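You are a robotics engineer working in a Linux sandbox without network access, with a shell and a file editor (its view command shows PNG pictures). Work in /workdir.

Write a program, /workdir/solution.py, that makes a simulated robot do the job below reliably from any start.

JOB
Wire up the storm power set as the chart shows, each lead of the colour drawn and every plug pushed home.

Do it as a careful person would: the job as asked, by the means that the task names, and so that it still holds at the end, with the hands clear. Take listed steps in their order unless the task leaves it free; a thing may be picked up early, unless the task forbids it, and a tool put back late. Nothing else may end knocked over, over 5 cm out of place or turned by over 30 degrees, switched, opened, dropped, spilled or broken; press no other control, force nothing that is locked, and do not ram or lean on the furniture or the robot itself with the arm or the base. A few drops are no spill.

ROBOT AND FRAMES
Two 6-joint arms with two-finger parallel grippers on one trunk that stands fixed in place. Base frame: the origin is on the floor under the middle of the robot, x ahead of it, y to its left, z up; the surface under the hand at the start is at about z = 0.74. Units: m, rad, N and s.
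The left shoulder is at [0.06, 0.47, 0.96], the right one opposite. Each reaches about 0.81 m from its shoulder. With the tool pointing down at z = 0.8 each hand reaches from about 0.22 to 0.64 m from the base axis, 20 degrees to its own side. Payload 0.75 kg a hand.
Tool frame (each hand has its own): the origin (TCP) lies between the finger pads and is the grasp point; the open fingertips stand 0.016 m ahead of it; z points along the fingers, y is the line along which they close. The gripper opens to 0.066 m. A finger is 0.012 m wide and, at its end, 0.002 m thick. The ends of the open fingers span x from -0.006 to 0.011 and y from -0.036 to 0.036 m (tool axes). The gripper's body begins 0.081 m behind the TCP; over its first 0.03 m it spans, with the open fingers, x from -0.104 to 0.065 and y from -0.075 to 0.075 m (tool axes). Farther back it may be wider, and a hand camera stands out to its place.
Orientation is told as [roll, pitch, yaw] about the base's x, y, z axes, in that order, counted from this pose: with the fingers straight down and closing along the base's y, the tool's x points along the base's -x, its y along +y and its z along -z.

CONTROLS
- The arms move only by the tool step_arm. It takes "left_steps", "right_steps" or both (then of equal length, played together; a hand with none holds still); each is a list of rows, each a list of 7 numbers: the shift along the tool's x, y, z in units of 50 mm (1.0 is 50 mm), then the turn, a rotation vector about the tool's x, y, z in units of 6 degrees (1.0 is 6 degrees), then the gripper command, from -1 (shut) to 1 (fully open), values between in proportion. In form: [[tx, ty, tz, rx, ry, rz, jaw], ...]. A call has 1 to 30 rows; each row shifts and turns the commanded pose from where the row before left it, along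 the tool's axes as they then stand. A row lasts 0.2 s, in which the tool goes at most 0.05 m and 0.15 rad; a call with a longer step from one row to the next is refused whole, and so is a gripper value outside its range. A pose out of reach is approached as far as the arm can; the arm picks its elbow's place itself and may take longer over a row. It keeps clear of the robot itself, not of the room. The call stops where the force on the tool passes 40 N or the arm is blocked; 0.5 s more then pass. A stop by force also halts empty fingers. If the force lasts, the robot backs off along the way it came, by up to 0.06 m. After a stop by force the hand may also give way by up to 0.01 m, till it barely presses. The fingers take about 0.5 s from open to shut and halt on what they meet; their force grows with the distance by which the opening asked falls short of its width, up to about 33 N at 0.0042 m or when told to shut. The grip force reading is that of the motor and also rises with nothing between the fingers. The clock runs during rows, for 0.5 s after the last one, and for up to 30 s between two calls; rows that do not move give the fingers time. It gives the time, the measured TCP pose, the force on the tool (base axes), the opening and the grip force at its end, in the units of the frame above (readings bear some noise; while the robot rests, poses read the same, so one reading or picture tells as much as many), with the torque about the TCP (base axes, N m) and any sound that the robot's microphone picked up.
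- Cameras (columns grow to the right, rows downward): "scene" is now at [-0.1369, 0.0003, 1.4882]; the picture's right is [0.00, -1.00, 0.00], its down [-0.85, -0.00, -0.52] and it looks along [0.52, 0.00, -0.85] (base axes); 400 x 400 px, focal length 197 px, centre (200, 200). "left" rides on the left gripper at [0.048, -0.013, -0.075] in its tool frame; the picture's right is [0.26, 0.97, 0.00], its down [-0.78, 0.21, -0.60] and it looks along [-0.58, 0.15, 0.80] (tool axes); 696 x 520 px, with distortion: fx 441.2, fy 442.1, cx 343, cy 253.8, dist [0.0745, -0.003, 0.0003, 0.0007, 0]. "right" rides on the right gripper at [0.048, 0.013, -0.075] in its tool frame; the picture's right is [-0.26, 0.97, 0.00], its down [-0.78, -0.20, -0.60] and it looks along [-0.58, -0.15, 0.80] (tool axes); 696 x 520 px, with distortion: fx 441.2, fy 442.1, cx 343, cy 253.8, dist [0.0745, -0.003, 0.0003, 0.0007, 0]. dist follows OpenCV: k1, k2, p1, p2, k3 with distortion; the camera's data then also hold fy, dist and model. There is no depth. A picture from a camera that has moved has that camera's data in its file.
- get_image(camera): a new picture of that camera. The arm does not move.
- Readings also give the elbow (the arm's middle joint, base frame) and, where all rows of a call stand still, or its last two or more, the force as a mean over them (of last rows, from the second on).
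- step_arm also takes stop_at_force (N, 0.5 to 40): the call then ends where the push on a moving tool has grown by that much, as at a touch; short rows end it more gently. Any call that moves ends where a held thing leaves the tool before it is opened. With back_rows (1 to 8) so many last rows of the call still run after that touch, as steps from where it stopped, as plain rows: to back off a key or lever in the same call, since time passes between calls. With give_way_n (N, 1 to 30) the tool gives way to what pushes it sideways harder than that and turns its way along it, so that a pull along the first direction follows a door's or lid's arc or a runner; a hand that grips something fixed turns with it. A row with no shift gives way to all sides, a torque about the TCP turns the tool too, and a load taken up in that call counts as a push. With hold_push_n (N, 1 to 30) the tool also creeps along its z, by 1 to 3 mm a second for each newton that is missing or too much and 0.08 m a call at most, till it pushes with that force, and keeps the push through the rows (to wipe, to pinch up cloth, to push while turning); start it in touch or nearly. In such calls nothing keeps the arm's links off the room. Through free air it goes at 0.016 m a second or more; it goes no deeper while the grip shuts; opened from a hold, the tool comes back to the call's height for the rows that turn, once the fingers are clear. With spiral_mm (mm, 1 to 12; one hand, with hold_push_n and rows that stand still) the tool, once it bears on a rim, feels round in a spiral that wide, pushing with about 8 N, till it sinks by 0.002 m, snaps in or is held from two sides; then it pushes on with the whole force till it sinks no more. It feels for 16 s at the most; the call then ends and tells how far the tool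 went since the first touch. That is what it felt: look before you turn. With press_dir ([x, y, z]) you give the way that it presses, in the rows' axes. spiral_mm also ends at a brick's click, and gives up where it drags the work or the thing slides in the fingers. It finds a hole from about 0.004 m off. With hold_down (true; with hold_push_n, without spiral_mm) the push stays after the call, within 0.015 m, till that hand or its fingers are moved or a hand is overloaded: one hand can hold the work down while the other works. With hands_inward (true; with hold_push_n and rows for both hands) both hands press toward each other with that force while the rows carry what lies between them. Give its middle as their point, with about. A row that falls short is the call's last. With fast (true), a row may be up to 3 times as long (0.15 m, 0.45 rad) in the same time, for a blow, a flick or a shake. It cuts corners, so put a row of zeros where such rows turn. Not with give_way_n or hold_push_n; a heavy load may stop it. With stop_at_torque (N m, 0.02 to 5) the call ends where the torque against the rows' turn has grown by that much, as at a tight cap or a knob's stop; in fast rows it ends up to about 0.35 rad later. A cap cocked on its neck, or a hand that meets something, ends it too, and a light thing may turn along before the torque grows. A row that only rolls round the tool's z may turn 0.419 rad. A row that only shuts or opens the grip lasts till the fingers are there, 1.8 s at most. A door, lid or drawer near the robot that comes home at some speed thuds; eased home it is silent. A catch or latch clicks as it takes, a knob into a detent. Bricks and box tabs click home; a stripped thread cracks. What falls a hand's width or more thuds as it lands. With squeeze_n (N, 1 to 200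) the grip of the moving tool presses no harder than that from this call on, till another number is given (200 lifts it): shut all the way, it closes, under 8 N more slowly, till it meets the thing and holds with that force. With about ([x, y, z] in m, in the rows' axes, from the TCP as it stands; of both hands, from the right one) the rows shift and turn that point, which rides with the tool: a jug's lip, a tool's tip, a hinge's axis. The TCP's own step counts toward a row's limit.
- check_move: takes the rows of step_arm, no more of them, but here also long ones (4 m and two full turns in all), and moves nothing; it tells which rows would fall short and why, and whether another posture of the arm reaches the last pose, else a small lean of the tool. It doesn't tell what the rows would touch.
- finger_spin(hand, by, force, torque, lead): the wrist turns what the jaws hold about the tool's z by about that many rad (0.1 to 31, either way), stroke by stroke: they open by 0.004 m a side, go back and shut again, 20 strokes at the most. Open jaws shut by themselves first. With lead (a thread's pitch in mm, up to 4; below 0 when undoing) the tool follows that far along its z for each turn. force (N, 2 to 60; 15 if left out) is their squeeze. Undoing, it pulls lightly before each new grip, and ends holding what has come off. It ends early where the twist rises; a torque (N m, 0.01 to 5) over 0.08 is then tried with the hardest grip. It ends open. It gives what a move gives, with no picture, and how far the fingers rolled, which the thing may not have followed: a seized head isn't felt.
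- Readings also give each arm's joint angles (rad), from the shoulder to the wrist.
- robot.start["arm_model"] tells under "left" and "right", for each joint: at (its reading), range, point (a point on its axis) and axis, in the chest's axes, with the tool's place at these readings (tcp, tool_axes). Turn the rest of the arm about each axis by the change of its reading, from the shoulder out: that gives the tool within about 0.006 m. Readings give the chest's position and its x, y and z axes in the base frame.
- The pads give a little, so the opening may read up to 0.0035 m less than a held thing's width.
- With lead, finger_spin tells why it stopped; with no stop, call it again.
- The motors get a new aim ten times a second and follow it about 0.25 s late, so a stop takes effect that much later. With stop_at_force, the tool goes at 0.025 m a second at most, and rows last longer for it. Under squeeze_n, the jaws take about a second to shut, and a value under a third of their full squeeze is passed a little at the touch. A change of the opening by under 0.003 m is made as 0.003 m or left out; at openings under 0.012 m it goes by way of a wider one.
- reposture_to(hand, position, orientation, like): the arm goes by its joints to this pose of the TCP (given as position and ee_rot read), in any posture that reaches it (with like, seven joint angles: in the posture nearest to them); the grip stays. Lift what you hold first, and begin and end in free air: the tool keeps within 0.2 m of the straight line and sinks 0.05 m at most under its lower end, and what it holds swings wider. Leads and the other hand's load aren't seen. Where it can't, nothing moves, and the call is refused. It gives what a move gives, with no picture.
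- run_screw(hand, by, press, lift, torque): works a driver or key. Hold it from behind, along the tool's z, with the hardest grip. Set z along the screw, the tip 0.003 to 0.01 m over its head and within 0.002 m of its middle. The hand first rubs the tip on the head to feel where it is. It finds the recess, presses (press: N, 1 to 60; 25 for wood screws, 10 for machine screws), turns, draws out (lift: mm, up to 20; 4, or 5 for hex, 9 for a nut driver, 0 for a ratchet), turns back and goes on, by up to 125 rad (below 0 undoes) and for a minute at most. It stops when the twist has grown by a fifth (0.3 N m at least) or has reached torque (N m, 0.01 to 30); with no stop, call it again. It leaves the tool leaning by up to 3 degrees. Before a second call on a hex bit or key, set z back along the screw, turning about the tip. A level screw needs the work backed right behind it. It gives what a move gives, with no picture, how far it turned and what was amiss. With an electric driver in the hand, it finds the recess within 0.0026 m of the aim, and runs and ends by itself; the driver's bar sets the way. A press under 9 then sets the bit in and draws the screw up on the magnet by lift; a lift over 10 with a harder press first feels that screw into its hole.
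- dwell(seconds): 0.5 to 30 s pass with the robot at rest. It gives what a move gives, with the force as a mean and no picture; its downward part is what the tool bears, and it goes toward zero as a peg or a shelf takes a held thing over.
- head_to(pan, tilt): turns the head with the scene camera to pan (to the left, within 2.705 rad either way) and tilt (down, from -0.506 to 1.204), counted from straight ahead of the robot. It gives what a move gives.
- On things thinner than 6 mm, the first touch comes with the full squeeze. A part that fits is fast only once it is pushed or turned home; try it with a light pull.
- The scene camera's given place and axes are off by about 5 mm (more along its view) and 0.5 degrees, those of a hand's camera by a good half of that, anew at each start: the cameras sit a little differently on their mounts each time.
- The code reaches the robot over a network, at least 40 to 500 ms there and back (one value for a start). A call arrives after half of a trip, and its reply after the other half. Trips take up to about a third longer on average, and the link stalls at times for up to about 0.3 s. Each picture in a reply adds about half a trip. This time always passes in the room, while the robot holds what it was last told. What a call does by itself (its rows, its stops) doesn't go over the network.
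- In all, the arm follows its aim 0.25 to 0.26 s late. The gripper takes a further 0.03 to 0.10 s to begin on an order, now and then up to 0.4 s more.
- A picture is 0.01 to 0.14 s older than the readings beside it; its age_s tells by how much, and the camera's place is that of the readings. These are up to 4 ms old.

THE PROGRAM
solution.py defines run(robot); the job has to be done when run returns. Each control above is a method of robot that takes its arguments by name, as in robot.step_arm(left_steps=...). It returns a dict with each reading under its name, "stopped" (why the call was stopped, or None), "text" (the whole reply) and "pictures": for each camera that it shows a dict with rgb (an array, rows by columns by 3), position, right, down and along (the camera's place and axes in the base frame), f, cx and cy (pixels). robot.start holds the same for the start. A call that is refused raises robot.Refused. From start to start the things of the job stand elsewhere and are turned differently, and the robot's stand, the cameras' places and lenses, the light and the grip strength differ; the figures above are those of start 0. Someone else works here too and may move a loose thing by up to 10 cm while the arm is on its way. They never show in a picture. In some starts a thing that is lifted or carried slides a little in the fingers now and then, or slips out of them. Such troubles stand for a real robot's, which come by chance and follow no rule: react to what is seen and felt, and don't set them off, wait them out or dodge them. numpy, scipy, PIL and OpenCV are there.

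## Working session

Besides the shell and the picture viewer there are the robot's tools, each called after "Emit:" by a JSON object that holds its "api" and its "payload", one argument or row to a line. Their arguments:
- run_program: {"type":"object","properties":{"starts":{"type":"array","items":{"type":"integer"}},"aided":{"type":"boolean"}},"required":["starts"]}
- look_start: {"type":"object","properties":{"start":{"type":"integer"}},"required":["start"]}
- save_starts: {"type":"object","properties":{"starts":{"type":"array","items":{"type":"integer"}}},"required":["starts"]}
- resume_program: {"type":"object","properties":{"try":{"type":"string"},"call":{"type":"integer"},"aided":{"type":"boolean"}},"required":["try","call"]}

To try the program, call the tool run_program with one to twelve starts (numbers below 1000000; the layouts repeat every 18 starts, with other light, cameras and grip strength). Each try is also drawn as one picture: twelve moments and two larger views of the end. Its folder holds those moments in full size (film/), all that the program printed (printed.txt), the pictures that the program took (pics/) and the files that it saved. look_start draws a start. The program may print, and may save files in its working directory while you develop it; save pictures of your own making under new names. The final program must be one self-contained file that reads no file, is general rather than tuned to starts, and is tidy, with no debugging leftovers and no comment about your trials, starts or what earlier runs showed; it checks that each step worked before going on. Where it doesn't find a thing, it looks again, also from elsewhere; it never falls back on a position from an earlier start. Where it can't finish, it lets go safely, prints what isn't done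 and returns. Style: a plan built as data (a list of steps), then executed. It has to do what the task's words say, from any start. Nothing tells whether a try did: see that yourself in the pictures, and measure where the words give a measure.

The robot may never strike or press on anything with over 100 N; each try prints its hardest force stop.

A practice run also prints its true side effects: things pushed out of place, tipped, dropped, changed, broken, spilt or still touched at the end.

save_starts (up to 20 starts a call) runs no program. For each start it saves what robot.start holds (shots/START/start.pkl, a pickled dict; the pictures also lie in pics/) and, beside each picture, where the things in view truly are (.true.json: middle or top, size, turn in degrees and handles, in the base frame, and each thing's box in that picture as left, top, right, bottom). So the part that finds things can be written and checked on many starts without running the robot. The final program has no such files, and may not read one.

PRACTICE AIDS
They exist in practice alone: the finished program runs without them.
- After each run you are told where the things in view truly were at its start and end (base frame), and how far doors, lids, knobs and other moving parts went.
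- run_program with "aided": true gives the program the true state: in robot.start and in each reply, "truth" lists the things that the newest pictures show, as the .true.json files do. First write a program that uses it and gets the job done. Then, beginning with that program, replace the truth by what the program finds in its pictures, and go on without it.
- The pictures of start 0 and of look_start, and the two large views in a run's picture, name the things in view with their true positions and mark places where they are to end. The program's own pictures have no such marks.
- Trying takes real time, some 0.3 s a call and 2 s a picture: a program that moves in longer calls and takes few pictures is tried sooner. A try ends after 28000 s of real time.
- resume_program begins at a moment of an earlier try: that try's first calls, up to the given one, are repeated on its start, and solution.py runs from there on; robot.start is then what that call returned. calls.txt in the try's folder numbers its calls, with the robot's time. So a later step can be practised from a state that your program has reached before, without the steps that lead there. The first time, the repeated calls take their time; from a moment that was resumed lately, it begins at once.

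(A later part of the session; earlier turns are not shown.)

```bash
cd /workdir; cat src/e_hand.py src/f_cell.py
```

```text
# ---------------------------------------------------------------- moving an arm

class Trouble(Exception):
    """A step didn't work as meant."""


class Hand:
    """One arm, moved along paths of joint angles. Friction and sag leave each joint short of its
    aim by an amount that depends on the way it last went; that is learnt and added in advance."""

    FULL = 0.066
    STIFFNESS = np.array([170, 300, 400, 82, 200, 13])

    def __init__(self, robot, name):
        self.robot, self.name, self.side = robot, name, 1 if name == "left" else -1
        self.chain = Chain(robot.start, name)
        self.lag = 1e-3 * np.array([[-3.5, -38, -14, -5.5, -4, -6], [3.7, -2, 3, 5, 6, 6]])
        self.rising = np.ones(6, int)
        self.opening, self.adrift, self.snapped = self.FULL, True, False
        self.grasp = self.held = None
        self.take(robot.start)
        self.aim = self.q.copy()

    def take(self, reply):
        self.reply = reply
        read = pose(reply[self.name + "_position"], turned(*reply[self.name + "_ee_rot"]) @ DOWN)
        self.q = self.chain.refine(read, np.array(reply[self.name + "_joint angles"])[JOINTS], 1, 1e-3)
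        self.width = reply[self.name + "_grip_width"]
        self.snapped = self.snapped or "snap" in str(reply.get("heard"))
        self.force = np.array(reply.get(self.name + "_mean force", reply[self.name + "_contact_force"]))

    def anchor(self, q):
        """Go to q by an absolute command, so that the aim is known exactly again."""
        T = self.chain.forward(q)
        angles = Rotation.from_matrix(T[:3, :3] @ DOWN).as_euler("xyz")
        try:
            self.take(self.robot.reposture_to(hand=self.name, position=T[:3, 3].tolist(),
                                              orientation=angles.tolist(), like=np.insert(q, 2, 0).tolist()))
        except self.robot.Refused:
            return
        self.adrift = bool(self.reply["stopped"]) or np.abs(self.q - q).max() > 0.1
        self.aim = self.q.copy() if self.adrift else q.copy()

    def play(self, aims, pace=1.0, rest=1, **options):
        """Send the aims as rows, then rest for some rows. Raises Trouble where the arm is stopped."""
        rows, now, jaw = [], self.chain.forward(self.aim), 2 * self.opening / self.FULL - 1
        for aim in aims:
            arc = [self.chain.forward(q) for q in np.linspace(self.aim, aim, 5)]
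            span = 4 * np.max([[norm(d[:3]) / 0.044, norm(d[3:]) / 0.13] for d in map(gap, arc[1:], arc)])
            count = int(max(span, np.abs(aim - self.aim).max() / 0.14) / pace) + 1
            for q in np.linspace(self.aim, aim, count + 1)[1:]:
                then = self.chain.forward(q)
                step, now = inverse(now) @ then, then
                rows.append([*(step[:3, 3] / 0.05).tolist(), *np.degrees(rotvec(step[:3, :3]) / 6).tolist(), jaw])
            self.aim = np.array(aim)
        rows += [[0, 0, 0, 0, 0, 0, jaw]] * rest
        for first in range(0, len(rows), 30):
            self.take(self.robot.step_arm(**{self.name + "_steps": rows[first:first + 30]}, **options))
            short = any("out of reach" in key for key in self.reply)
            if self.reply["stopped"] or short:
                self.aim, self.adrift = self.q.copy(), True
                raise Trouble(f"the {self.name} arm stopped: {self.reply['stopped'] or 'out of reach'}")

    def aims(self, path):
        """The aims that make the joints follow the path."""
        aims, last = [], self.q
        for q in path:
            rising = np.where(abs(q - last) > 0.0008, q > last, self.rising).astype(int)
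            if np.any(rising != self.rising):
                aims.append(last + self.lag[rising, range(6)])
            self.rising, last = rising, q
            aims.append(q + self.lag[rising, range(6)])
        return aims

    def follow(self, path, pace=1.0, learn=1.0):
        """Move through the joint angles of the path, and learn that share of the miss at its end."""
        before = path[-2] if len(path) > 1 else self.q
        self.play(self.aims(path), pace)
        note("follow", hand=self.name, path=path, q=self.q, aim=self.aim, before=before, lag=self.lag.copy())  #D
        went = (self.q - before) * (2 * self.rising - 1) > 0.002
        news = learn * np.where(went, path[-1] - self.q, 0).clip(-0.02, 0.02)
        self.lag += 0.4 * news
        self.lag[self.rising, range(6)] += 0.6 * news

    def press(self, q, force, lever):
        """Aim past q by what makes the soft joints exert the force at that lever from the TCP."""
        torques = self.chain.forward(q, True)[1].T @ np.r_[force, cross(lever, force)]
        self.play([q + self.lag[self.rising, range(6)] + torques / self.STIFFNESS], pace=0.2, rest=2)

    def ease(self, q):
        """Aim so that the arm, standing near q, neither pushes nor pulls."""
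        self.play([q + self.lag.mean(0)], pace=0.3)

    def grip(self, opening):
        self.opening = opening
        self.play([], rest=2)

    def holds_plug(self):
        return self.opening == 0 and self.width > 0.009


# ---------------------------------------------------------------- the work place

def skin(box):
    """Points over the surface of a box."""
    spans = [np.linspace(a, b, int((b - a) / 0.014) + 2) for a, b in np.reshape(box, (3, 2))]
    points = grid(*spans).reshape(-1, 3)
    return points[np.any((points == box[0::2]) | (points == box[1::2]), axis=1)]


HAND_SKIN = np.vstack([skin(np.array(box)) for box in HAND_BOXES])
FINGER_SKIN = np.linspace(FINGER[:4], FINGER[4:], 7).reshape(-1, 3)
PLUG_SKIN = skin(np.array([-0.038, 0.016, -0.007, 0.007, -0.007, 0.007]))


def plug_box(name):
    """Box round the plug in a socket, as in DEVICES."""
    return [-0.04, 0, SOCKETS[name].y - 0.008, SOCKETS[name].y + 0.008, HALF_HEIGHT]


def fingers(points, width):
    return [(points + [0, width / 2, 0]) * [1, side, 1] for side in (-1, 1)]


class Cell:
    """The two arms before the row of devices: looking, keeping clear and getting about."""

    def __init__(self, robot):
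        self.robot = robot
        self.hands = {name: Hand(robot, name) for name in ("left", "right")}
        self.cal, self.greys, self.plugged = None, {}, set()

    def tool(self, hand):
        return self.cal.tool(hand.name, hand.q)

    def joints(self, hand, T):
        """Joint readings for the tool pose T, if it lies well within the arm's range and off the robot's stand."""
        q = self.cal.joints(hand.name, T)
        if q is None or hand.chain.margin(q) < 0.08 or q[4] < 0.12 or not 0.3 < q[2] < 2.5:
            return None
        read = hand.chain.forward(q)
        height = read[2, 3] - TABLE_Z
        stand = 0.244 + 0.081 * read[0, 2] + 0.017 * abs(read[0, 1]) - 0.14 * height - max(height - 0.08, 0)
        return q if read[0, 3] > stand else None

    def clearance(self, T, width, but=None, held=None):
        """Least distance of the gripper from the devices and the plugs in them (but for one), and of
        its body from the table. The fingers and a held plug, whose place is better known, are allowed more."""
        boxes = np.vstack([DEVICES] + [plug_box(name) for name in self.plugged - {but}])
        load = [] if held is None else [carry(held.T, PLUG_SKIN)]
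        points = carry(inverse(self.cal.row()) @ T, np.vstack([HAND_SKIN] + fingers(FINGER_SKIN, width) + load))
        x, y, z = points.T[:, :, None]
        out = [np.maximum(boxes[:, 0] - x, x - boxes[:, 1]), np.maximum(boxes[:, 2] - y, y - boxes[:, 3]), z - boxes[:, 4]]
        apart = (norm(np.maximum(out, 0), axis=0) + np.minimum(np.max(out, 0), 0)).min(1)
        body = len(HAND_SKIN)
        return min(apart[:body].min(), apart[body:].min() + 0.005, z[:body].min() + SOCKET_HEIGHT)

    def line(self, hand, goal, q=None):
        """Joint path along which the tool goes straight to the goal."""
        q = hand.q if q is None else q
        start, path = self.cal.tool(hand.name, q), []
        way = gap(goal, start)
        for part in np.linspace(0, 1, int(max(norm(way[:3]) / 0.025, norm(way[3:]) / 0.1)) + 2)[1:]:
            q = self.joints(hand, blend(start, goal, part))
            path += [] if q is None else [q]
        if q is None:
            raise Trouble(f"out of the {hand.name} arm's reach")
        return path

    def travel(self, hand, goal):
        """Take the tool to a pose in free air, by a way that keeps clear of the devices and over the leads."""
        end = self.joints(hand, goal)
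        if end is None:
            raise Trouble(f"out of the {hand.name} arm's reach")
        start, width = self.tool(hand), max(hand.width, hand.opening)
        room = min(0.032, *(self.clearance(T, width, held=hand.held) for T in (start, goal))) - 0.002
        floor = min(start[2, 3], goal[2, 3], self.cal.table() + 0.09) - 0.006
        back, best = -self.cal.row()[:3, 0], None
        for away, up in ((0, 0), (0.03, 0.02), (0.06, 0.03), (0, 0.07), (0.1, 0.05), (0.06, 0.12), (0.14, 0.12)):
            for ends in ([start], [goal], [start, goal]) if up else ([],):
                stops = [self.joints(hand, shifted(T, away * back + [0, 0, up])) for T in ends]
                path = [q for q in stops if q is not None] + [end]
                poses = [self.cal.tool(hand.name, q) for a, b in zip([hand.q] + path, path)
                         for q in np.linspace(a, b, int(np.abs(b - a).max() / 0.12) + 4)]
                spare = min(min(self.clearance(T, width, held=hand.held) - room, T[2, 3] - floor) for T in poses)
                if spare >= 0:
                    return hand.follow(path)
                if best is None or spare > best[0]:
                    best = spare, path
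        if best[0] + max(room, 0.004) < 0:
            raise Trouble(f"no clear way for the {hand.name} arm")
        hand.follow(best[1])

    @staticmethod
    def rest_pose(hand):
        return tool_pose([0.27, 0.53 * hand.side, 0.99], yaw=0.2 * hand.side)

    def park(self, hand):
        if norm(self.tool(hand)[:3, 3] - self.rest_pose(hand)[:3, 3]) > 0.04:
            self.travel(hand, self.rest_pose(hand))
        if hand.adrift:
            hand.anchor(hand.chain.solve(self.rest_pose(hand)))

    def shift(self, hand, goal, learn=1.0):
        """Take the tool straight to a pose nearby, gently."""
        hand.follow(self.line(hand, goal), 0.6, learn)

    def use(self, name):
        """The named hand, with the other one out of its way."""
        self.park(self.hands["right" if name == "left" else "left"])
        return self.hands[name]

    def look(self, hand):
        """A picture from the hand's camera, placed by the calibration, with the fingers masked."""
        view = View(self.robot.get_image(camera=hand.name)["pictures"][hand.name])
        view.hand, view.q, view.width = hand.name, hand.q, hand.width
        view.mount = inverse(hand.chain.forward(hand.q)) @ view.read
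        self.place(view)
        for finger in fingers(FINGER, hand.width):
            view.hide(carry(view.tool, finger), 3)
        self.mark_table(view)
        note("look", view=view, x=self.cal.x.copy(), row=self.cal.first_row)  #D
        return view

    def place(self, view):
        view.tool = self.cal.tool(view.hand, view.q)
        view.T = self.cal.camera(view.hand, view.q, view.mount)

    def table_grid(self, centre=None, reach=0.0, step=0.001):
        """Places before the devices at a lying plug's height: all of them, or those round a centre."""
        (x0, x1), (y0, y1) = TABLE_SPAN
        if centre is not None:
            x, y, _ = carry(inverse(self.cal.row()), centre)
            x0, x1, y0, y1 = x - reach, x + reach, y - reach, y + reach
        places = grid(np.arange(x0, x1, step), np.arange(y0, y1, step), [HALF_HEIGHT - SOCKET_HEIGHT])
        return carry(self.cal.row(), places[:, :, 0])

    def mark_table(self, view):
        """Note which pixels the devices leave free, and the table's colour among them."""
        view.table = np.ones_like(view.free)
        for x0, x1, y0, y1, top in DEVICES:
            corners = grid([x0, x1], [y0, y1], [-SOCKET_HEIGHT, top]).reshape(-1, 3)
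            view.table *= 1 - view.hull(carry(self.cal.row(), corners))
        for name in self.plugged:
            view.table *= 1 - view.hull(carry(self.cal.socket(name), PLUG_SKIN))
        pixels = view.project(self.table_grid(step=0.004)[25:-15])
        values = sample(view.rgb, pixels)[sample(view.free * view.table, pixels) > 0.99]
        if len(values) > 200:
            self.greys[view.hand] = np.percentile(values, 55, axis=0).clip(20).astype(np.float32)
        view.grey = self.greys.get(view.hand, np.full(3, 140, np.float32))

    def sight_sockets(self, view, names, reach):
        """Measure those of the named sockets that the view shows, and calibrate on them."""
        found = {}
        for name in names:
            guess = self.cal.socket(name)
            if norm(guess[:3, 3] - view.T[:3, 3]) > 0.36 or not view.sees(guess[:3, 3]):
                continue
            guess, score = spot_socket(view, SOCKETS[name], guess, reach)
            if score > 0.7 and view.sees(carry(guess, grid([0], [-0.01, 0.01], [-0.01, 0.01]))).all():
                fit = fit_socket(view, SOCKETS[name], guess, [0.02] * 3 + [0.1] * 2)
                if fit and fit[2] > 0.9:
                    found[name] = fit[:2]
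        if found:
            self.cal.add(view, found)
            self.place(view)
        note("sockets", found=found, x=self.cal.x.copy())  #D
        return found

    def facing(self, hand, point, distance, dip, yaw=0.0, roll=0.0):
        """Tool pose from which the camera sees the point between the fingers, looking down by dip."""
        ray = np.array([-0.64, 0, 0.77])
        R = tool_pose([0, 0, 0], np.pi / 2 - dip - np.arcsin(0.64), yaw + heading(self.cal.row()), roll)[:3, :3]
        return pose(point - R @ (distance * ray + [0.048, 0, -0.075]), R)

    def find_devices(self):
        """Park both arms and find the row in the scene picture."""
        for hand in self.hands.values():
            rest = hand.chain.solve(self.rest_pose(hand))
            hand.anchor(rest)
            if hand.adrift:
                hand.follow([rest])
        for pan, tilt in ((0, 0.95), (0, 0.75), (0.3, 0.9), (-0.3, 0.9)):
            self.robot.head_to(pan=pan, tilt=tilt)
            row = find_row(View(self.robot.get_image(camera="scene")["pictures"]["scene"]))
            if row is not None:
                self.cal = Calibration({name: hand.chain for name, hand in self.hands.items()}, row)
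                return
        raise Trouble("the charge controller is not in sight")

    def viewpoint(self, hand, y, distance, dip, yaw=0.0, roll=0.0, room=0.025):
        """A reachable pose like the one wished for, to look at the place y on the socket line."""
        point = carry(self.cal.row(), [0, y, 0])
        ahead = point - hand.chain.points[1]
        wish, easy = np.array([distance, dip, yaw, roll]), [distance + 0.04, 0.5, np.arctan2(ahead[1], ahead[0]), 0]
        for part in (0, 0.35, 0.7, 1):
            goal = self.facing(hand, point, *(wish + part * (easy - wish)))
            if self.joints(hand, goal) is not None and self.clearance(goal, hand.FULL) > room:
                return goal
        return None

    def calibrate(self, name):
        """Look at the sockets from several sides, beginning with those that have no twin."""
        hand, known = self.use(name), False
        for y, distance, dip, yaw, roll in ((0.02, 0.26, 0.6, -0.3, 0), (0.215, 0.22, 0.55, 0.3, 0),
                                            (0.385, 0.19, 0.7, 0, 0.25), (0.06, 0.2, 0.65, -0.8, 0),
                                            (0.02, 0.19, 0.5, -0.1, -0.3)):
            side = hand.side
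            goal = self.viewpoint(hand, y * side, distance, dip, yaw * side, roll * side, 0.025 if known else 0.06)
            if goal is not None:
                self.travel(hand, goal)
                view = self.look(hand)
                known = known or bool(self.sight_sockets(view, ["lamp", "LAMP", "FAN", "fan"], 0.06))
                if known:
                    self.sight_sockets(view, SOCKETS, 0.025)
        if not known:
            raise Trouble(f"the {name} camera doesn't find the sockets")
```

```bash
cd /workdir; cat src/g_grasp.py src/h_fetch.py
```

```text
# ---------------------------------------------------------------- choosing a grasp

# The hand's tilt toward the pin, its lean sideways and its turn from the pin's heading.
Grasp = namedtuple("Grasp", "hand tilt lean turn")
TILTS = (0.35, 0.43, 0.27, 0.5, 0.2, 0.57, 0.12, 0.64)
HOVER = pose([0, 0, -0.08])
RELAY_COST = 2.5


def grip_pose(tilt, lean=0.0, turn=0.0, width=2 * HALF_HEIGHT):
    """Pose of the tool in the axes of a lying plug, with the fingertips just over the table."""
    T = tool_pose(BODY_MIDDLE - [0.001, 0, 0], tilt, turn, lean)
    tips = grid([-0.006, 0.006], [-width / 2, width / 2], [0.016]).reshape(-1, 3) @ T[:3, :3].T
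    return T @ pose([0, 0, (HALF_HEIGHT - 0.0005 + tips[:, 2].min()) / -T[2, 2]])


def opening_for(kind):
    return 2 * KINDS[kind].half_width + 0.016


def lying_at(point, yaw):
    return pose(point, turned(yaw=yaw)) @ pose(-BODY_MIDDLE)


def lying_flat(T):
    return lying_at(carry(T, BODY_MIDDLE), heading(T))


def cheapest(*options):
    return min(options, key=lambda option: option[0])


class Planner(Cell):
    """Which hand is to hold a plug in which way. Options are rated by a cost; inf if impossible."""

    def strain(self, hand, poses, width, but=None):
        """Cost of the tool's poses near the limits of the arm and near the devices."""
        cost = 0.0
        for T in poses:
            q = self.joints(hand, T)
            if q is None:
                return np.inf
            cost = max(cost, 2 * max(0.6 - q[2], 0) + 3 * max(0.3 - q[4], 0))
        room = min(self.clearance(T, width, but) for T in poses)
        return cost + 100 * max(0.009 - room, 0) if room > 0.003 else np.inf

    def grasp_cost(self, grasp, T, kind):
        tool = lying_flat(T) @ grip_pose(*grasp[1:])
        askew = 2 * abs(grasp.lean) + 4 * grasp.lean ** 2 + 2.5 * abs(np.sin(grasp.turn))
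        return askew + self.strain(grasp.hand, [tool, tool @ HOVER], opening_for(kind))

    def best_roll(self, hand, held, name):
        """Cost and roll about the pin with which a plug, held so in the tool's axes, best goes in."""
        kind, best = SOCKETS[name].kind, (np.inf, 0.0)
        for roll in (0,) if kind == "usb" else (0, 0.15, -0.15, 0.3, -0.3, 0.45, -0.45, 0.6, -0.6):
            if 1.5 * abs(roll) < best[0]:
                poses = [self.cal.socket(name) @ pose(place, turned(roll)) @ inverse(held)
                         for place in ([0, 0, 0], [-0.055, 0, 0], [-0.065, 0, 0.04])]
                cost = 1.5 * abs(roll) + self.strain(hand, poses, 2 * KINDS[kind].half_width + 0.008, name)
                best = cheapest(best, (cost, roll))
        return best

    def holds(self, name):
        """The hands and tilts with which the socket can be served, with their costs."""
        options = [(2 * abs(tilt - TILTS[0]) + self.best_roll(hand, inverse(grip_pose(tilt)), name)[0], hand, tilt)
                   for hand in self.hands.values() for tilt in TILTS]
        return sorted((option for option in options if option[0] < np.inf), key=lambda option: option[0])

    def best_lean(self, hand, tilt, turn, T, kind, limit=np.inf):
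        """Cost and grasp, with the lean and the slight turn that suit a plug lying at T best."""
        best = limit, None
        for skew in (0, 0.3, -0.3):
            for lean in (0, 0.1, -0.1, 0.2, -0.2, 0.3, -0.3, 0.45, -0.45):
                if 2 * abs(lean) + 4 * lean ** 2 + 2.5 * abs(np.sin(skew)) < best[0]:
                    grasp = Grasp(hand, tilt, lean, turn + skew)
                    best = cheapest(best, (self.grasp_cost(grasp, T, kind), grasp))
        return best if best[1] else (np.inf, None)

    def direct_grasp(self, T, kind, holds, limit=np.inf):
        """Cost and grasp for a plug lying at T that serves to plug it in."""
        best = np.inf, None
        for cost, hand, tilt in holds:
            more, grasp = self.best_lean(hand, tilt, 0.0, T, kind, min(best[0], limit) - cost)
            best = cheapest(best, (cost + more, grasp))
        return best

    def best_place(self, grasp, kind, places, limit=np.inf):
        """Cost, pose and grasp for laying a plug, held by the grasp, at one of the rated places."""
        best = limit, None, None
        for cost, T in places:
            for lean in (0, 0.2, -0.2):
                if cost + 2 * abs(lean) < best[0]:
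                    held = Grasp(grasp.hand, grasp.tilt, lean, np.pi * round(grasp.turn / np.pi))
                    best = cheapest(best, (cost + self.grasp_cost(held, T, kind), T, held))
        return best if best[2] else (np.inf, None, None)

    def relay_grasp(self, T, kind, places):
        """Cost and grasp for a plug lying at T that serves to lay it down at one of the places."""
        best = np.inf, None
        for turn in (0, np.pi):
            for tilt in (0.2, 0.0, 0.4, -0.2, 0.6):
                for hand in self.hands.values():
                    cost, grasp = self.best_lean(hand, tilt, turn, T, kind, best[0])
                    if grasp:
                        cost += 0.3 * abs(tilt - 0.2) + 0.1 * turn
                        best = cheapest(best, (cost + self.best_place(grasp, kind, places, best[0] - cost)[0], grasp))
        return best


# ---------------------------------------------------------------- finding, picking up and laying down

class Fetcher(Planner):
    """Keeps track of the loose plugs and gets them into a hand."""

    def __init__(self, robot):
        super().__init__(robot)
        self.loose, self.traces = [], {lead: [] for lead in LEADS}

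    def open_ends(self, lead):
        return [name for name in lead.ends if name not in self.plugged]

    def owner(self, plug):
        """The unfinished lead of the plug's colour whose device, or a known place of which, is nearest."""
        def distance(lead):
            return norm(np.array([self.cal.socket(lead.ends[1])[:3, 3]] + self.traces[lead]) - middle(plug), axis=1).min()

        return min((lead for lead in LEADS if lead.colour == plug.colour and self.open_ends(lead)), key=distance)

    def plugs_of(self, lead):
        own = [plug for plug in self.loose if plug.colour == lead.colour and self.owner(plug) == lead]
        return sorted(own, key=lambda plug: -plug.score)[:len(self.open_ends(lead))]

    def remember(self, plugs):
        """Add the plugs to the known ones, keeping the better of two sightings of the same."""
        for plug in plugs:
            same = [p for p in self.loose if p.colour == plug.colour and norm(middle(p) - middle(plug)) < 0.02]
            if all(p.score < plug.score for p in same):
                self.forget(plug.colour, middle(plug), 0.02)
                self.loose.append(plug)
            if plug.score > 0.7:
                self.traces[self.owner(plug)].append(middle(plug))

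    def forget(self, colour, centre, reach):
        self.loose = [p for p in self.loose if p.colour != colour or norm(middle(p) - centre) > reach]

    def overview(self, hand, y, colours, turn=0.0):
        """Look down on the table near y along the row, and note the plugs of these colours."""
        for x, height in ((-0.27, 0.19), (-0.22, 0.19), (-0.17, 0.17), (-0.2, 0.13)):
            goal = self.cal.row() @ tool_pose([x, y, height - SOCKET_HEIGHT], -0.05, turn)
            if self.joints(hand, goal) is not None and self.clearance(goal, hand.FULL) > 0.02:
                hand.opening = hand.FULL
                self.travel(self.use(hand.name), goal)
                view = self.look(hand)
                self.sight_sockets(view, set(SOCKETS) - self.plugged, 0.015)
                for colour in colours:
                    found = find_plugs(view, colour, self.table_grid())
                    note("found", colour=colour, plugs=[tuple(p) for p in found])  #D
                    self.remember(found)
                return

    def survey(self, name):
        hand = self.hands[name]
        for y in (-0.06, 0.11, 0.28, 0.45):
            self.overview(hand, y * hand.side, KINDS_OF)

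    def search(self, lead):
        """Look for a loose plug of the lead, from near its last known place outward."""
        last = carry(inverse(self.cal.row()), (self.traces[lead] or [self.cal.socket(lead.ends[1])[:3, 3]])[-1])[1]
        for turn in (0, 0.7, -0.7):
            for away in (0, 0.15, -0.15, 0.3, -0.3):
                y = np.clip(last + away, -0.5, 0.5)
                self.overview(self.hands["left" if carry(self.cal.row(), [0, y, 0])[1] > 0 else "right"], y, [lead.colour], turn)
                say("search", lead, turn, away, len(self.plugs_of(lead)))  #D
                if any(plug.score > (0.62 if turn == 0 else 0.55) for plug in self.plugs_of(lead)):
                    return
        raise Trouble(f"no loose {lead.colour} plug in sight")

    def socket_for(self, lead, kind, wish):
        """The lead's open socket that takes this kind of plug; the wished one if that does."""
        names = [name for name in self.open_ends(lead) if SOCKETS[name].kind == kind]
        return names[0] if names and wish not in names else wish

    def choose(self, lead):
        """The lead's plug to go on with and its socket, so that both plugs are easy to grasp."""
        if not self.plugs_of(lead):
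            self.search(lead)
        plugs, names = self.plugs_of(lead), self.open_ends(lead)
        if len(plugs) == 2 and plugs[0].score > plugs[1].score + 0.15:
            plugs = plugs[:1]
        plugs.sort(key=lambda plug: -carry(inverse(self.cal.row()), middle(plug))[0])
        if len(names) == 1 or len(KINDS_OF[lead.colour]) > 1:
            return plugs[0], self.socket_for(lead, plugs[0].kind, names[0])
        holds = {name: self.holds(name) for name in names}
        return plugs[0], min((names, names[::-1]), key=lambda order: sum(
            min(self.grasp_for(plug, holds[name])[0], 9) for plug, name in zip(plugs, order)))[0]

    def close_in(self, lead, plug, name, felt):
        """Bring a hand over the plug and measure it from there. Gives the grasp, the plug and its socket."""
        grasp = None
        for _ in range(5):
            plug = plug._replace(kind=SOCKETS[name].kind)
            if grasp is None or self.grasp_cost(grasp, plug.T, plug.kind) == np.inf:
                grasp = self.grasp_for(plug, self.holds(name))[1]
            if grasp is None:
                raise Trouble(f"the {plug.colour} plug lies out of reach")
            hand = self.use(grasp.hand.name)
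            hand.opening = hand.FULL
            self.travel(hand, lying_flat(plug.T) @ grip_pose(*grasp[1:]) @ HOVER)
            found = find_plugs(self.look(hand), plug.colour, self.table_grid(middle(plug), 0.08))
            note("found", colour=plug.colour, plugs=[tuple(p) for p in found], wanted=tuple(plug))  #D
            self.forget(plug.colour, middle(plug), 0.04)
            self.remember(found)
            found = [p for p in found if self.owner(p) == lead]
            if not found:
                raise Trouble(f"the {plug.colour} plug isn't where it was")
            seen = min(found, key=lambda p: norm(middle(p) - middle(plug)) - 0.1 * p.score)
            moved, turn = norm(middle(seen) - middle(plug)), abs(wrap(heading(seen.T) - heading(plug.T)))
            socket = name if felt and moved < 0.03 else self.socket_for(lead, seen.kind, name)
            say("near", hand.name, grasp[1:], seen.kind, "%.2f moved %.0f turn %.2f" % (seen.score, moved * 1e3, turn), carry(inverse(self.cal.row()), middle(seen)) * 1e3, np.degrees(heading(seen.T)).round())  #D
            if socket != name or moved > 0.015 or turn > 0.25:
                grasp = None
            elif self.grasp_cost(grasp, seen.T, plug.kind) < np.inf:
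                return grasp, seen._replace(kind=plug.kind), name
            plug, name = seen, socket
        raise Trouble(f"the {plug.colour} plug doesn't keep its place")

    def on_table(self, T):
        """The pose of a plug that lies flat at the place of T."""
        return shifted(lying_flat(T), [0, 0, self.cal.table() + HALF_HEIGHT - carry(T, BODY_MIDDLE)[2]])

    def lower(self, hand, goal):
        """Come down on a pose at the table along the fingers; the first stages teach the joints' lag."""
        for back, learn in ((0.03, 1.0), (0.012, 0.7), (0, 0)):
            self.shift(hand, goal @ pose([0, 0, -back]), learn)

    def pick(self, grasp, plug):
        """Grip the lying plug and lift it. Its width in the fingers tells its kind."""
        hand = grasp.hand
        hand.opening = opening_for(plug.kind)
        goal = self.on_table(plug.T) @ grip_pose(*grasp[1:])
        self.lower(hand, goal)
        say("down", gap(self.tool(hand), goal) * 1e3, hand.force)  #D
        hand.grip(0)
        kinds = [kind for kind in KINDS_OF[plug.colour] if -0.0027 < hand.width - 2 * KINDS[kind].half_width < 0.0003]
        say("width %.1f" % (hand.width * 1e3), kinds)  #D
        if not kinds:
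            raise Trouble(f"the fingers didn't close on the {plug.colour} plug")
        self.forget(plug.colour, middle(plug), 0.015)
        hand.grasp = grasp._replace(turn=np.pi * round(grasp.turn / np.pi))
        hand.held = plug._replace(kind=kinds[0], T=inverse(grip_pose(grasp.tilt, 0, hand.grasp.turn)))
        self.shift(hand, goal @ HOVER)
        self.check_grip(hand)

    @staticmethod
    def check_grip(hand):
        if not hand.holds_plug():
            raise Trouble(f"the {hand.held.colour} plug slipped out of the fingers")

    def places_for(self, hand, lead):
        """Free places on the table for the held plug, with their costs, the best first."""
        row, now = self.cal.row(), self.tool(hand) @ hand.held.T
        others = np.reshape([middle(plug) for plug in self.loose], (-1, 3))
        ties = [self.cal.socket(name)[:3, 3] for name in lead.ends if name in self.plugged]
        options = []
        for x, y in grid([-0.11, -0.15, -0.19], np.arange(-0.44, 0.45, 0.04)).reshape(-1, 2):
            point = carry(row, [x, y, HALF_HEIGHT - SOCKET_HEIGHT])
            if all(norm(point - tie) < LEAD_SPAN for tie in ties):
                crowded = 60 * max(0.065 - norm(others - point, axis=1).min(initial=1), 0)
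                for yaw in np.arange(-4, 5) * 0.4:
                    cost = crowded + 3 * norm(point - now[:3, 3]) + 0.15 * abs(wrap(yaw - heading(now))) + 0.1 * abs(yaw)
                    options.append((cost, pose(point, turned(yaw=yaw)) @ pose(-BODY_MIDDLE)))
        return sorted(options, key=lambda option: option[0])

    def lay_down(self, hand, lead, name=None):
        """Lay the held plug on the table: if a socket is named, so that it can be taken for that one."""
        kind, holds, best = hand.held.kind, self.holds(name)[:4] if name else None, (np.inf, None, None)
        for cost, T in self.places_for(hand, lead):
            for lean in (0, 0.2, -0.2):
                if cost + 2 * abs(lean) < best[0]:
                    grasp = hand.grasp._replace(lean=lean)
                    total = cost + self.grasp_cost(grasp, T, kind)
                    if name and total < best[0]:
                        total += 2 * (self.direct_grasp(T, kind, holds)[0] - holds[0][0]) if holds else np.inf
                    best = min(best, (total, T, grasp), key=lambda option: option[0])
        _, T, grasp = best
        if T is None:
            raise Trouble(f"no place to lay the {lead.colour} plug down")
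        say("lay down", "%.2f" % best[0], carry(inverse(self.cal.row()) @ T, BODY_MIDDLE) * 1e3, np.degrees(heading(T)).round(), grasp[1:])  #D
        goal, plug = T @ grip_pose(*grasp[1:]), hand.held._replace(T=T, score=0.8)
        self.travel(hand, goal @ HOVER)
        self.check_grip(hand)
        self.lower(hand, shifted(goal, [0, 0, 0.001]))
        self.let_go(hand)
        self.traces[lead].append(middle(plug))
        self.remember([plug])
        return plug

    def let_go(self, hand):
        """Open a little and draw the fingers back."""
        hand.grasp = hand.held = None
        hand.grip(max(hand.opening, hand.width + 0.013))
        self.shift(hand, self.tool(hand) @ HOVER)
```

```bash
cd /workdir; cat src/i_insert.py src/z_plan.py; cat dev/build.sh; cat dev/tap.py; cat dev/sub.py
```

```text
# ---------------------------------------------------------------- plugging in

HELD = [0.003, 0.003, 0.003, 0.02, 0.08, 0.02]


def tip_of(plug):
    return carry(plug.T, [KINDS[plug.kind].pin_length, 0, 0])


def fit_near(view, plug, starts, spread):
    """The best fit of a plug that is off the table, from several starting shifts."""
    steps, windows = (any_steps, (2, 1.5, 1, 0.7, 0.4)) if plug.colour == "white" else (colour_steps, (3, 2, 1.2, 0.7, 0.4))
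    fits = [fit_plug(view, plug._replace(T=plug.T @ nudge(start)), spread, windows, steps) for start in starts]
    return max(fits, key=lambda fit: fit.score)


class Wirer(Fetcher):
    """Puts held plugs into their sockets."""

    def see_held(self, hand):
        """Measure how the plug sits in the fingers. Gives the picture, with the plug and fingers masked."""
        view = self.look(hand)
        view.free[:] = 1
        guess = hand.held._replace(T=view.tool @ hand.held.T)
        fit = fit_near(view, guess, grid([-0.002, 0.002], [0], [-0.002, 0, 0.002], [0], [0], [0]).reshape(-1, 6), HELD)
        if fit.score < 0.65:
            starts = grid([-0.007, 0, 0.007], [0], [-0.004, 0, 0.004], [0], [-0.2, 0, 0.2], [0]).reshape(-1, 6)
            fit = max(fit, fit_near(view, guess, starts, HELD), key=lambda fit: fit.score)
        d = inverse(guess.T) @ fit.T  #D
        say("  held %.2f" % fit.score, (carry(d, [KINDS[fit.kind].pin_length, 0, 0]) - [KINDS[fit.kind].pin_length, 0, 0]) * 1e3, np.degrees(rotvec(d[:3, :3])), "w %.1f" % (hand.width * 1e3))  #D
        note("held", held=tuple(fit._replace(T=inverse(view.tool) @ fit.T)), guess=tuple(hand.held))  #D
        if fit.score > 0.45:
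            fit = fit._replace(T=inverse(view.tool) @ fit.T)
            along = fit.T[:3, 0] * [1, 0, 1] / norm(fit.T[[0, 2], 0])
            across = np.array([0, np.sign(fit.T[1, 1]), 0])
            R = np.column_stack([along, across, cross(along, across)])
            hand.held = fit._replace(T=pose(tip_of(fit) - KINDS[fit.kind].pin_length * along, R))
        for finger in fingers(FINGER, hand.width):
            view.hide(carry(view.tool, finger + [0, hand.held.T[1, 3], 0]), 3)
        for part in PARTS[hand.held[:2]]:
            view.hide(carry(view.tool @ hand.held.T, part), 4)
        return view

    def see_socket(self, view, name, guess):
        """The socket's pose, with its place as this picture shows it, where it does."""
        fit = fit_socket(view, SOCKETS[name], guess, [0.003] * 3 + [0.01] * 2)
        if fit: say("  socket %.2f" % fit[2], gap(fit[0], guess)[:3] * 1e3, np.sqrt(np.diag(fit[1])[:3]) * 1e3)  #D
        return pose(fit[0][:3, 3], guess[:3, :3]) if fit and fit[2] > 0.8 else guess

    def tool_at(self, hand, socket, depth):
        """Tool pose at which the held plug's tip is that deep in the socket."""
        return socket @ pose([depth - KINDS[hand.held.kind].pin_length, 0, 0]) @ inverse(hand.held.T)

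    def tip_in(self, hand, socket):
        return carry(inverse(socket) @ self.tool(hand), tip_of(hand.held))

    def line_up(self, hand, name, roll):
        """Bring the tip before the hole in steps that all go forward, since a joint that turns back
        stops less exactly. Gives the socket's pose, rolled as the plug is."""
        socket = self.cal.socket(name)
        for depth, learn, look in ((-0.045, 1.0, False), (-0.03, 0.8, True), (-0.015, 0.6, True), (-0.006, 0.4, False)):
            self.shift(hand, self.tool_at(hand, socket @ pose(R=turned(roll)), depth), learn)
            self.check_grip(hand)
            if look:
                socket = self.see_socket(self.see_held(hand), name, socket)
            say("  at", depth * 1e3, self.tip_in(hand, socket) * 1e3, hand.force)  #D
        note("lined", name=name, socket=socket, held=tuple(hand.held), roll=roll)  #D
        return socket @ pose(R=turned(roll))

    def push_home(self, hand, socket):
        """Enter the hole and push along it, ever harder, until the plug snaps in."""
        length, hand.snapped = KINDS[hand.held.kind].pin_length, False
        self.shift(hand, self.tool_at(hand, socket, length / 2), 0)
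        say("  enter", self.tip_in(hand, socket) * 1e3, hand.force, hand.snapped)  #D
        q = self.cal.joints(hand.name, self.tool_at(hand, socket, length - 0.003))
        for force in (8, 15, 21, 27):
            if hand.snapped or force > 8 and self.tip_in(hand, socket)[0] < 0.0025:
                break
            hand.press(q, force * socket[:3, 0], self.tool(hand)[:3, :3] @ tip_of(hand.held))
            say("  push", force, self.tip_in(hand, socket) * 1e3, np.degrees(rotvec((inverse(socket) @ self.tool(hand) @ hand.held.T)[:3, :3])), hand.force, hand.snapped)  #D
        self.look(hand); note("pushed", socket=socket, held=tuple(hand.held), snapped=hand.snapped)  #D
        return hand.snapped

    def insert(self, hand, name, roll):
        self.travel(hand, shifted(self.tool_at(hand, self.cal.socket(name) @ pose(R=turned(roll)), -0.062), [0, 0, 0.012]))
        for _ in range(4):
            socket = self.line_up(hand, name, roll)
            if self.push_home(hand, socket):
                hand.ease(self.cal.joints(hand.name, self.tool_at(hand, socket, KINDS[hand.held.kind].pin_length)))
                say("  eased", self.tip_in(hand, socket) * 1e3, hand.force)  #D
                self.plugged.add(name)
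                self.let_go(hand)
                say("  seated", self.seated(self.look(hand), name)); note("after", name=name)  #D
                return
            self.shift(hand, self.tool_at(hand, socket, -0.06))
        raise Trouble(f"the plug doesn't go into {name}")

    def seated(self, view, name):
        plug = Plug(SOCKETS[name].colour, SOCKETS[name].kind, self.cal.socket(name), 0)
        fit = fit_near(view, plug, [np.zeros(6)], [0.003, 0.002, 0.002, 0.3, 0.05, 0.05])
        return "%.2f" % fit.score, (inverse(plug.T) @ fit.T)[:3, 3] * 1e3

    def plug_in(self, lead):
        """Put one more plug of the lead into its socket, if need be by way of a better place on the table."""
        plug, name = self.choose(lead)
        for felt in (False, True, True):
            say("=====", name)  #D
            grasp, plug, name = self.close_in(lead, plug, name, felt)
            hand = grasp.hand
            self.pick(grasp, plug)
            name = self.socket_for(lead, hand.held.kind, name)
            if hand.grasp.turn == 0 and grasp.tilt > 0.15 and hand.held.kind == SOCKETS[name].kind:
                self.see_held(hand)
                cost, roll = self.best_roll(hand, hand.held.T, name)
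                say("  for", name, "cost %.2f roll %.2f" % (cost, roll))  #D
                if cost < 2:
                    return self.insert(hand, name, roll)
            plug = self.lay_down(hand, lead, name)
        raise Trouble(f"no grasp of the {lead.colour} plug serves for {name}")

    def recover(self, hand, lead):
        """After a mishap: get the hand into free air, with a plug that it holds laid on the table."""
        if hand.held is not None:
            self.traces[lead].append(carry(self.tool(hand), middle(hand.held)))
        if hand.held is not None and hand.holds_plug():
            self.shift(hand, shifted(self.tool(hand), -0.03 * self.cal.row()[:3, 0]))
            if hand.adrift:
                hand.anchor(hand.q + hand.lag.mean(0))
            self.lay_down(hand, lead)
        elif hand.opening < hand.FULL:
            self.let_go(hand)
        if hand.adrift:
            self.park(hand)

    def connect(self, lead):
        for _ in range(8):
            try:
                while self.open_ends(lead):
                    self.plug_in(lead)
                return
            except Trouble as trouble:
                say("TROUBLE", trouble)  #D
                for hand in self.hands.values():
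                    self.recover(hand, lead)
        raise Trouble("gave up")

    def inspect(self, name):
        hand = self.use(name)
        hand.opening = hand.FULL
        for y in (0.385, 0.215, 0.06):
            goal = self.viewpoint(hand, y * hand.side, 0.19, 0.9)
            if goal is not None:
                self.travel(hand, goal)
                view = self.look(hand)
                note("inspect")  #D
                for name in SOCKETS:  #D
                    if abs(SOCKETS[name].y - y * hand.side) < 0.05: say("inspect", name, self.seated(view, name))  #D


# ---------------------------------------------------------------- the plan

PLAN = [("find_devices",), ("calibrate", "left"), ("survey", "left"), ("calibrate", "right"), ("survey", "right"),
        *[("connect", lead) for lead in LEADS], ("inspect", "right"), ("inspect", "left"), ("use", "right")]


def run(robot):
    robot = Tap(robot)  #D
    wirer = Wirer(robot)
    for action, *arguments in PLAN:
        say("#####", action, arguments, wirer.hands["left"].reply["clock"], wirer.hands["right"].reply["clock"])  #D
        try:
            getattr(wirer, action)(*arguments)
        except Trouble as trouble:
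            say("FAILED", trouble)  #D
            print(f"{action}: {trouble}")
    print("missing:", set(SOCKETS) - wirer.plugged)
#!/bin/bash
# build.sh [experiment file]: development build; build.sh final: tidy build
cd /workdir
if [ "$1" = final ]; then cat src/head.py src/[a-z]_*.py | grep -v '#D$' > solution.py
elif [ -n "$1" ]; then cat src/head.py dev/tap.py src/[a-y]_*.py $1 > solution.py
else cat src/head.py dev/tap.py src/[a-z]_*.py > solution.py; fi
python3 -m py_compile solution.py && wc -l solution.py
import pickle as _pk, time as _tm
_N=[0]
def _put(o):
    with open('tap.pkl','ab') as f: _pk.dump(o,f)
def note(tag,**k):
    if 'view' in k: k['view']={a:b for a,b in vars(k['view']).items() if a not in('rgb','soft','free','table','likeness')}
    _put(dict(tag=tag,n=_N[0],**k))
def say(*a):
    with open('log.txt','a') as f: print('[%d]'%_N[0],*a,file=f)
np.set_printoptions(precision=2,suppress=True,linewidth=200)
class Tap:
    def __init__(s,r):
        s.r=r; s.start=r.start; s.Refused=r.Refused; s.truth=r.start.get('truth'); note('start',reply={k:v for k,v in r.start.items() if k!='pictures'})
    def __getattr__(s,m):
        def f(**k):
            try: r=getattr(s.r,m)(**k)
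            except s.Refused as e: say('REFUSED',m,e); raise
            _N[0]+=1; s.truth=r.get('truth',s.truth)
            note('call',m=m,k=k,reply={a:b for a,b in r.items() if a!='pictures'},cpu=_tm.process_time()); return r
        return f
def sub(f,a,b):
    f='/workdir/src/'+f if '/' not in f else f
    s=open(f).read(); assert s.count(a)==1,(f,a,s.count(a)); open(f,'w').write(s.replace(a,b))
def between(f,a,b,new):
    f='/workdir/src/'+f if '/' not in f else f
    s=open(f).read(); assert s.count(a)==1,(f,a,s.count(a)); i=s.index(a); j=len(s) if b is None else s.index(b,i+1); open(f,'w').write(s[:i]+new+s[j:])
```

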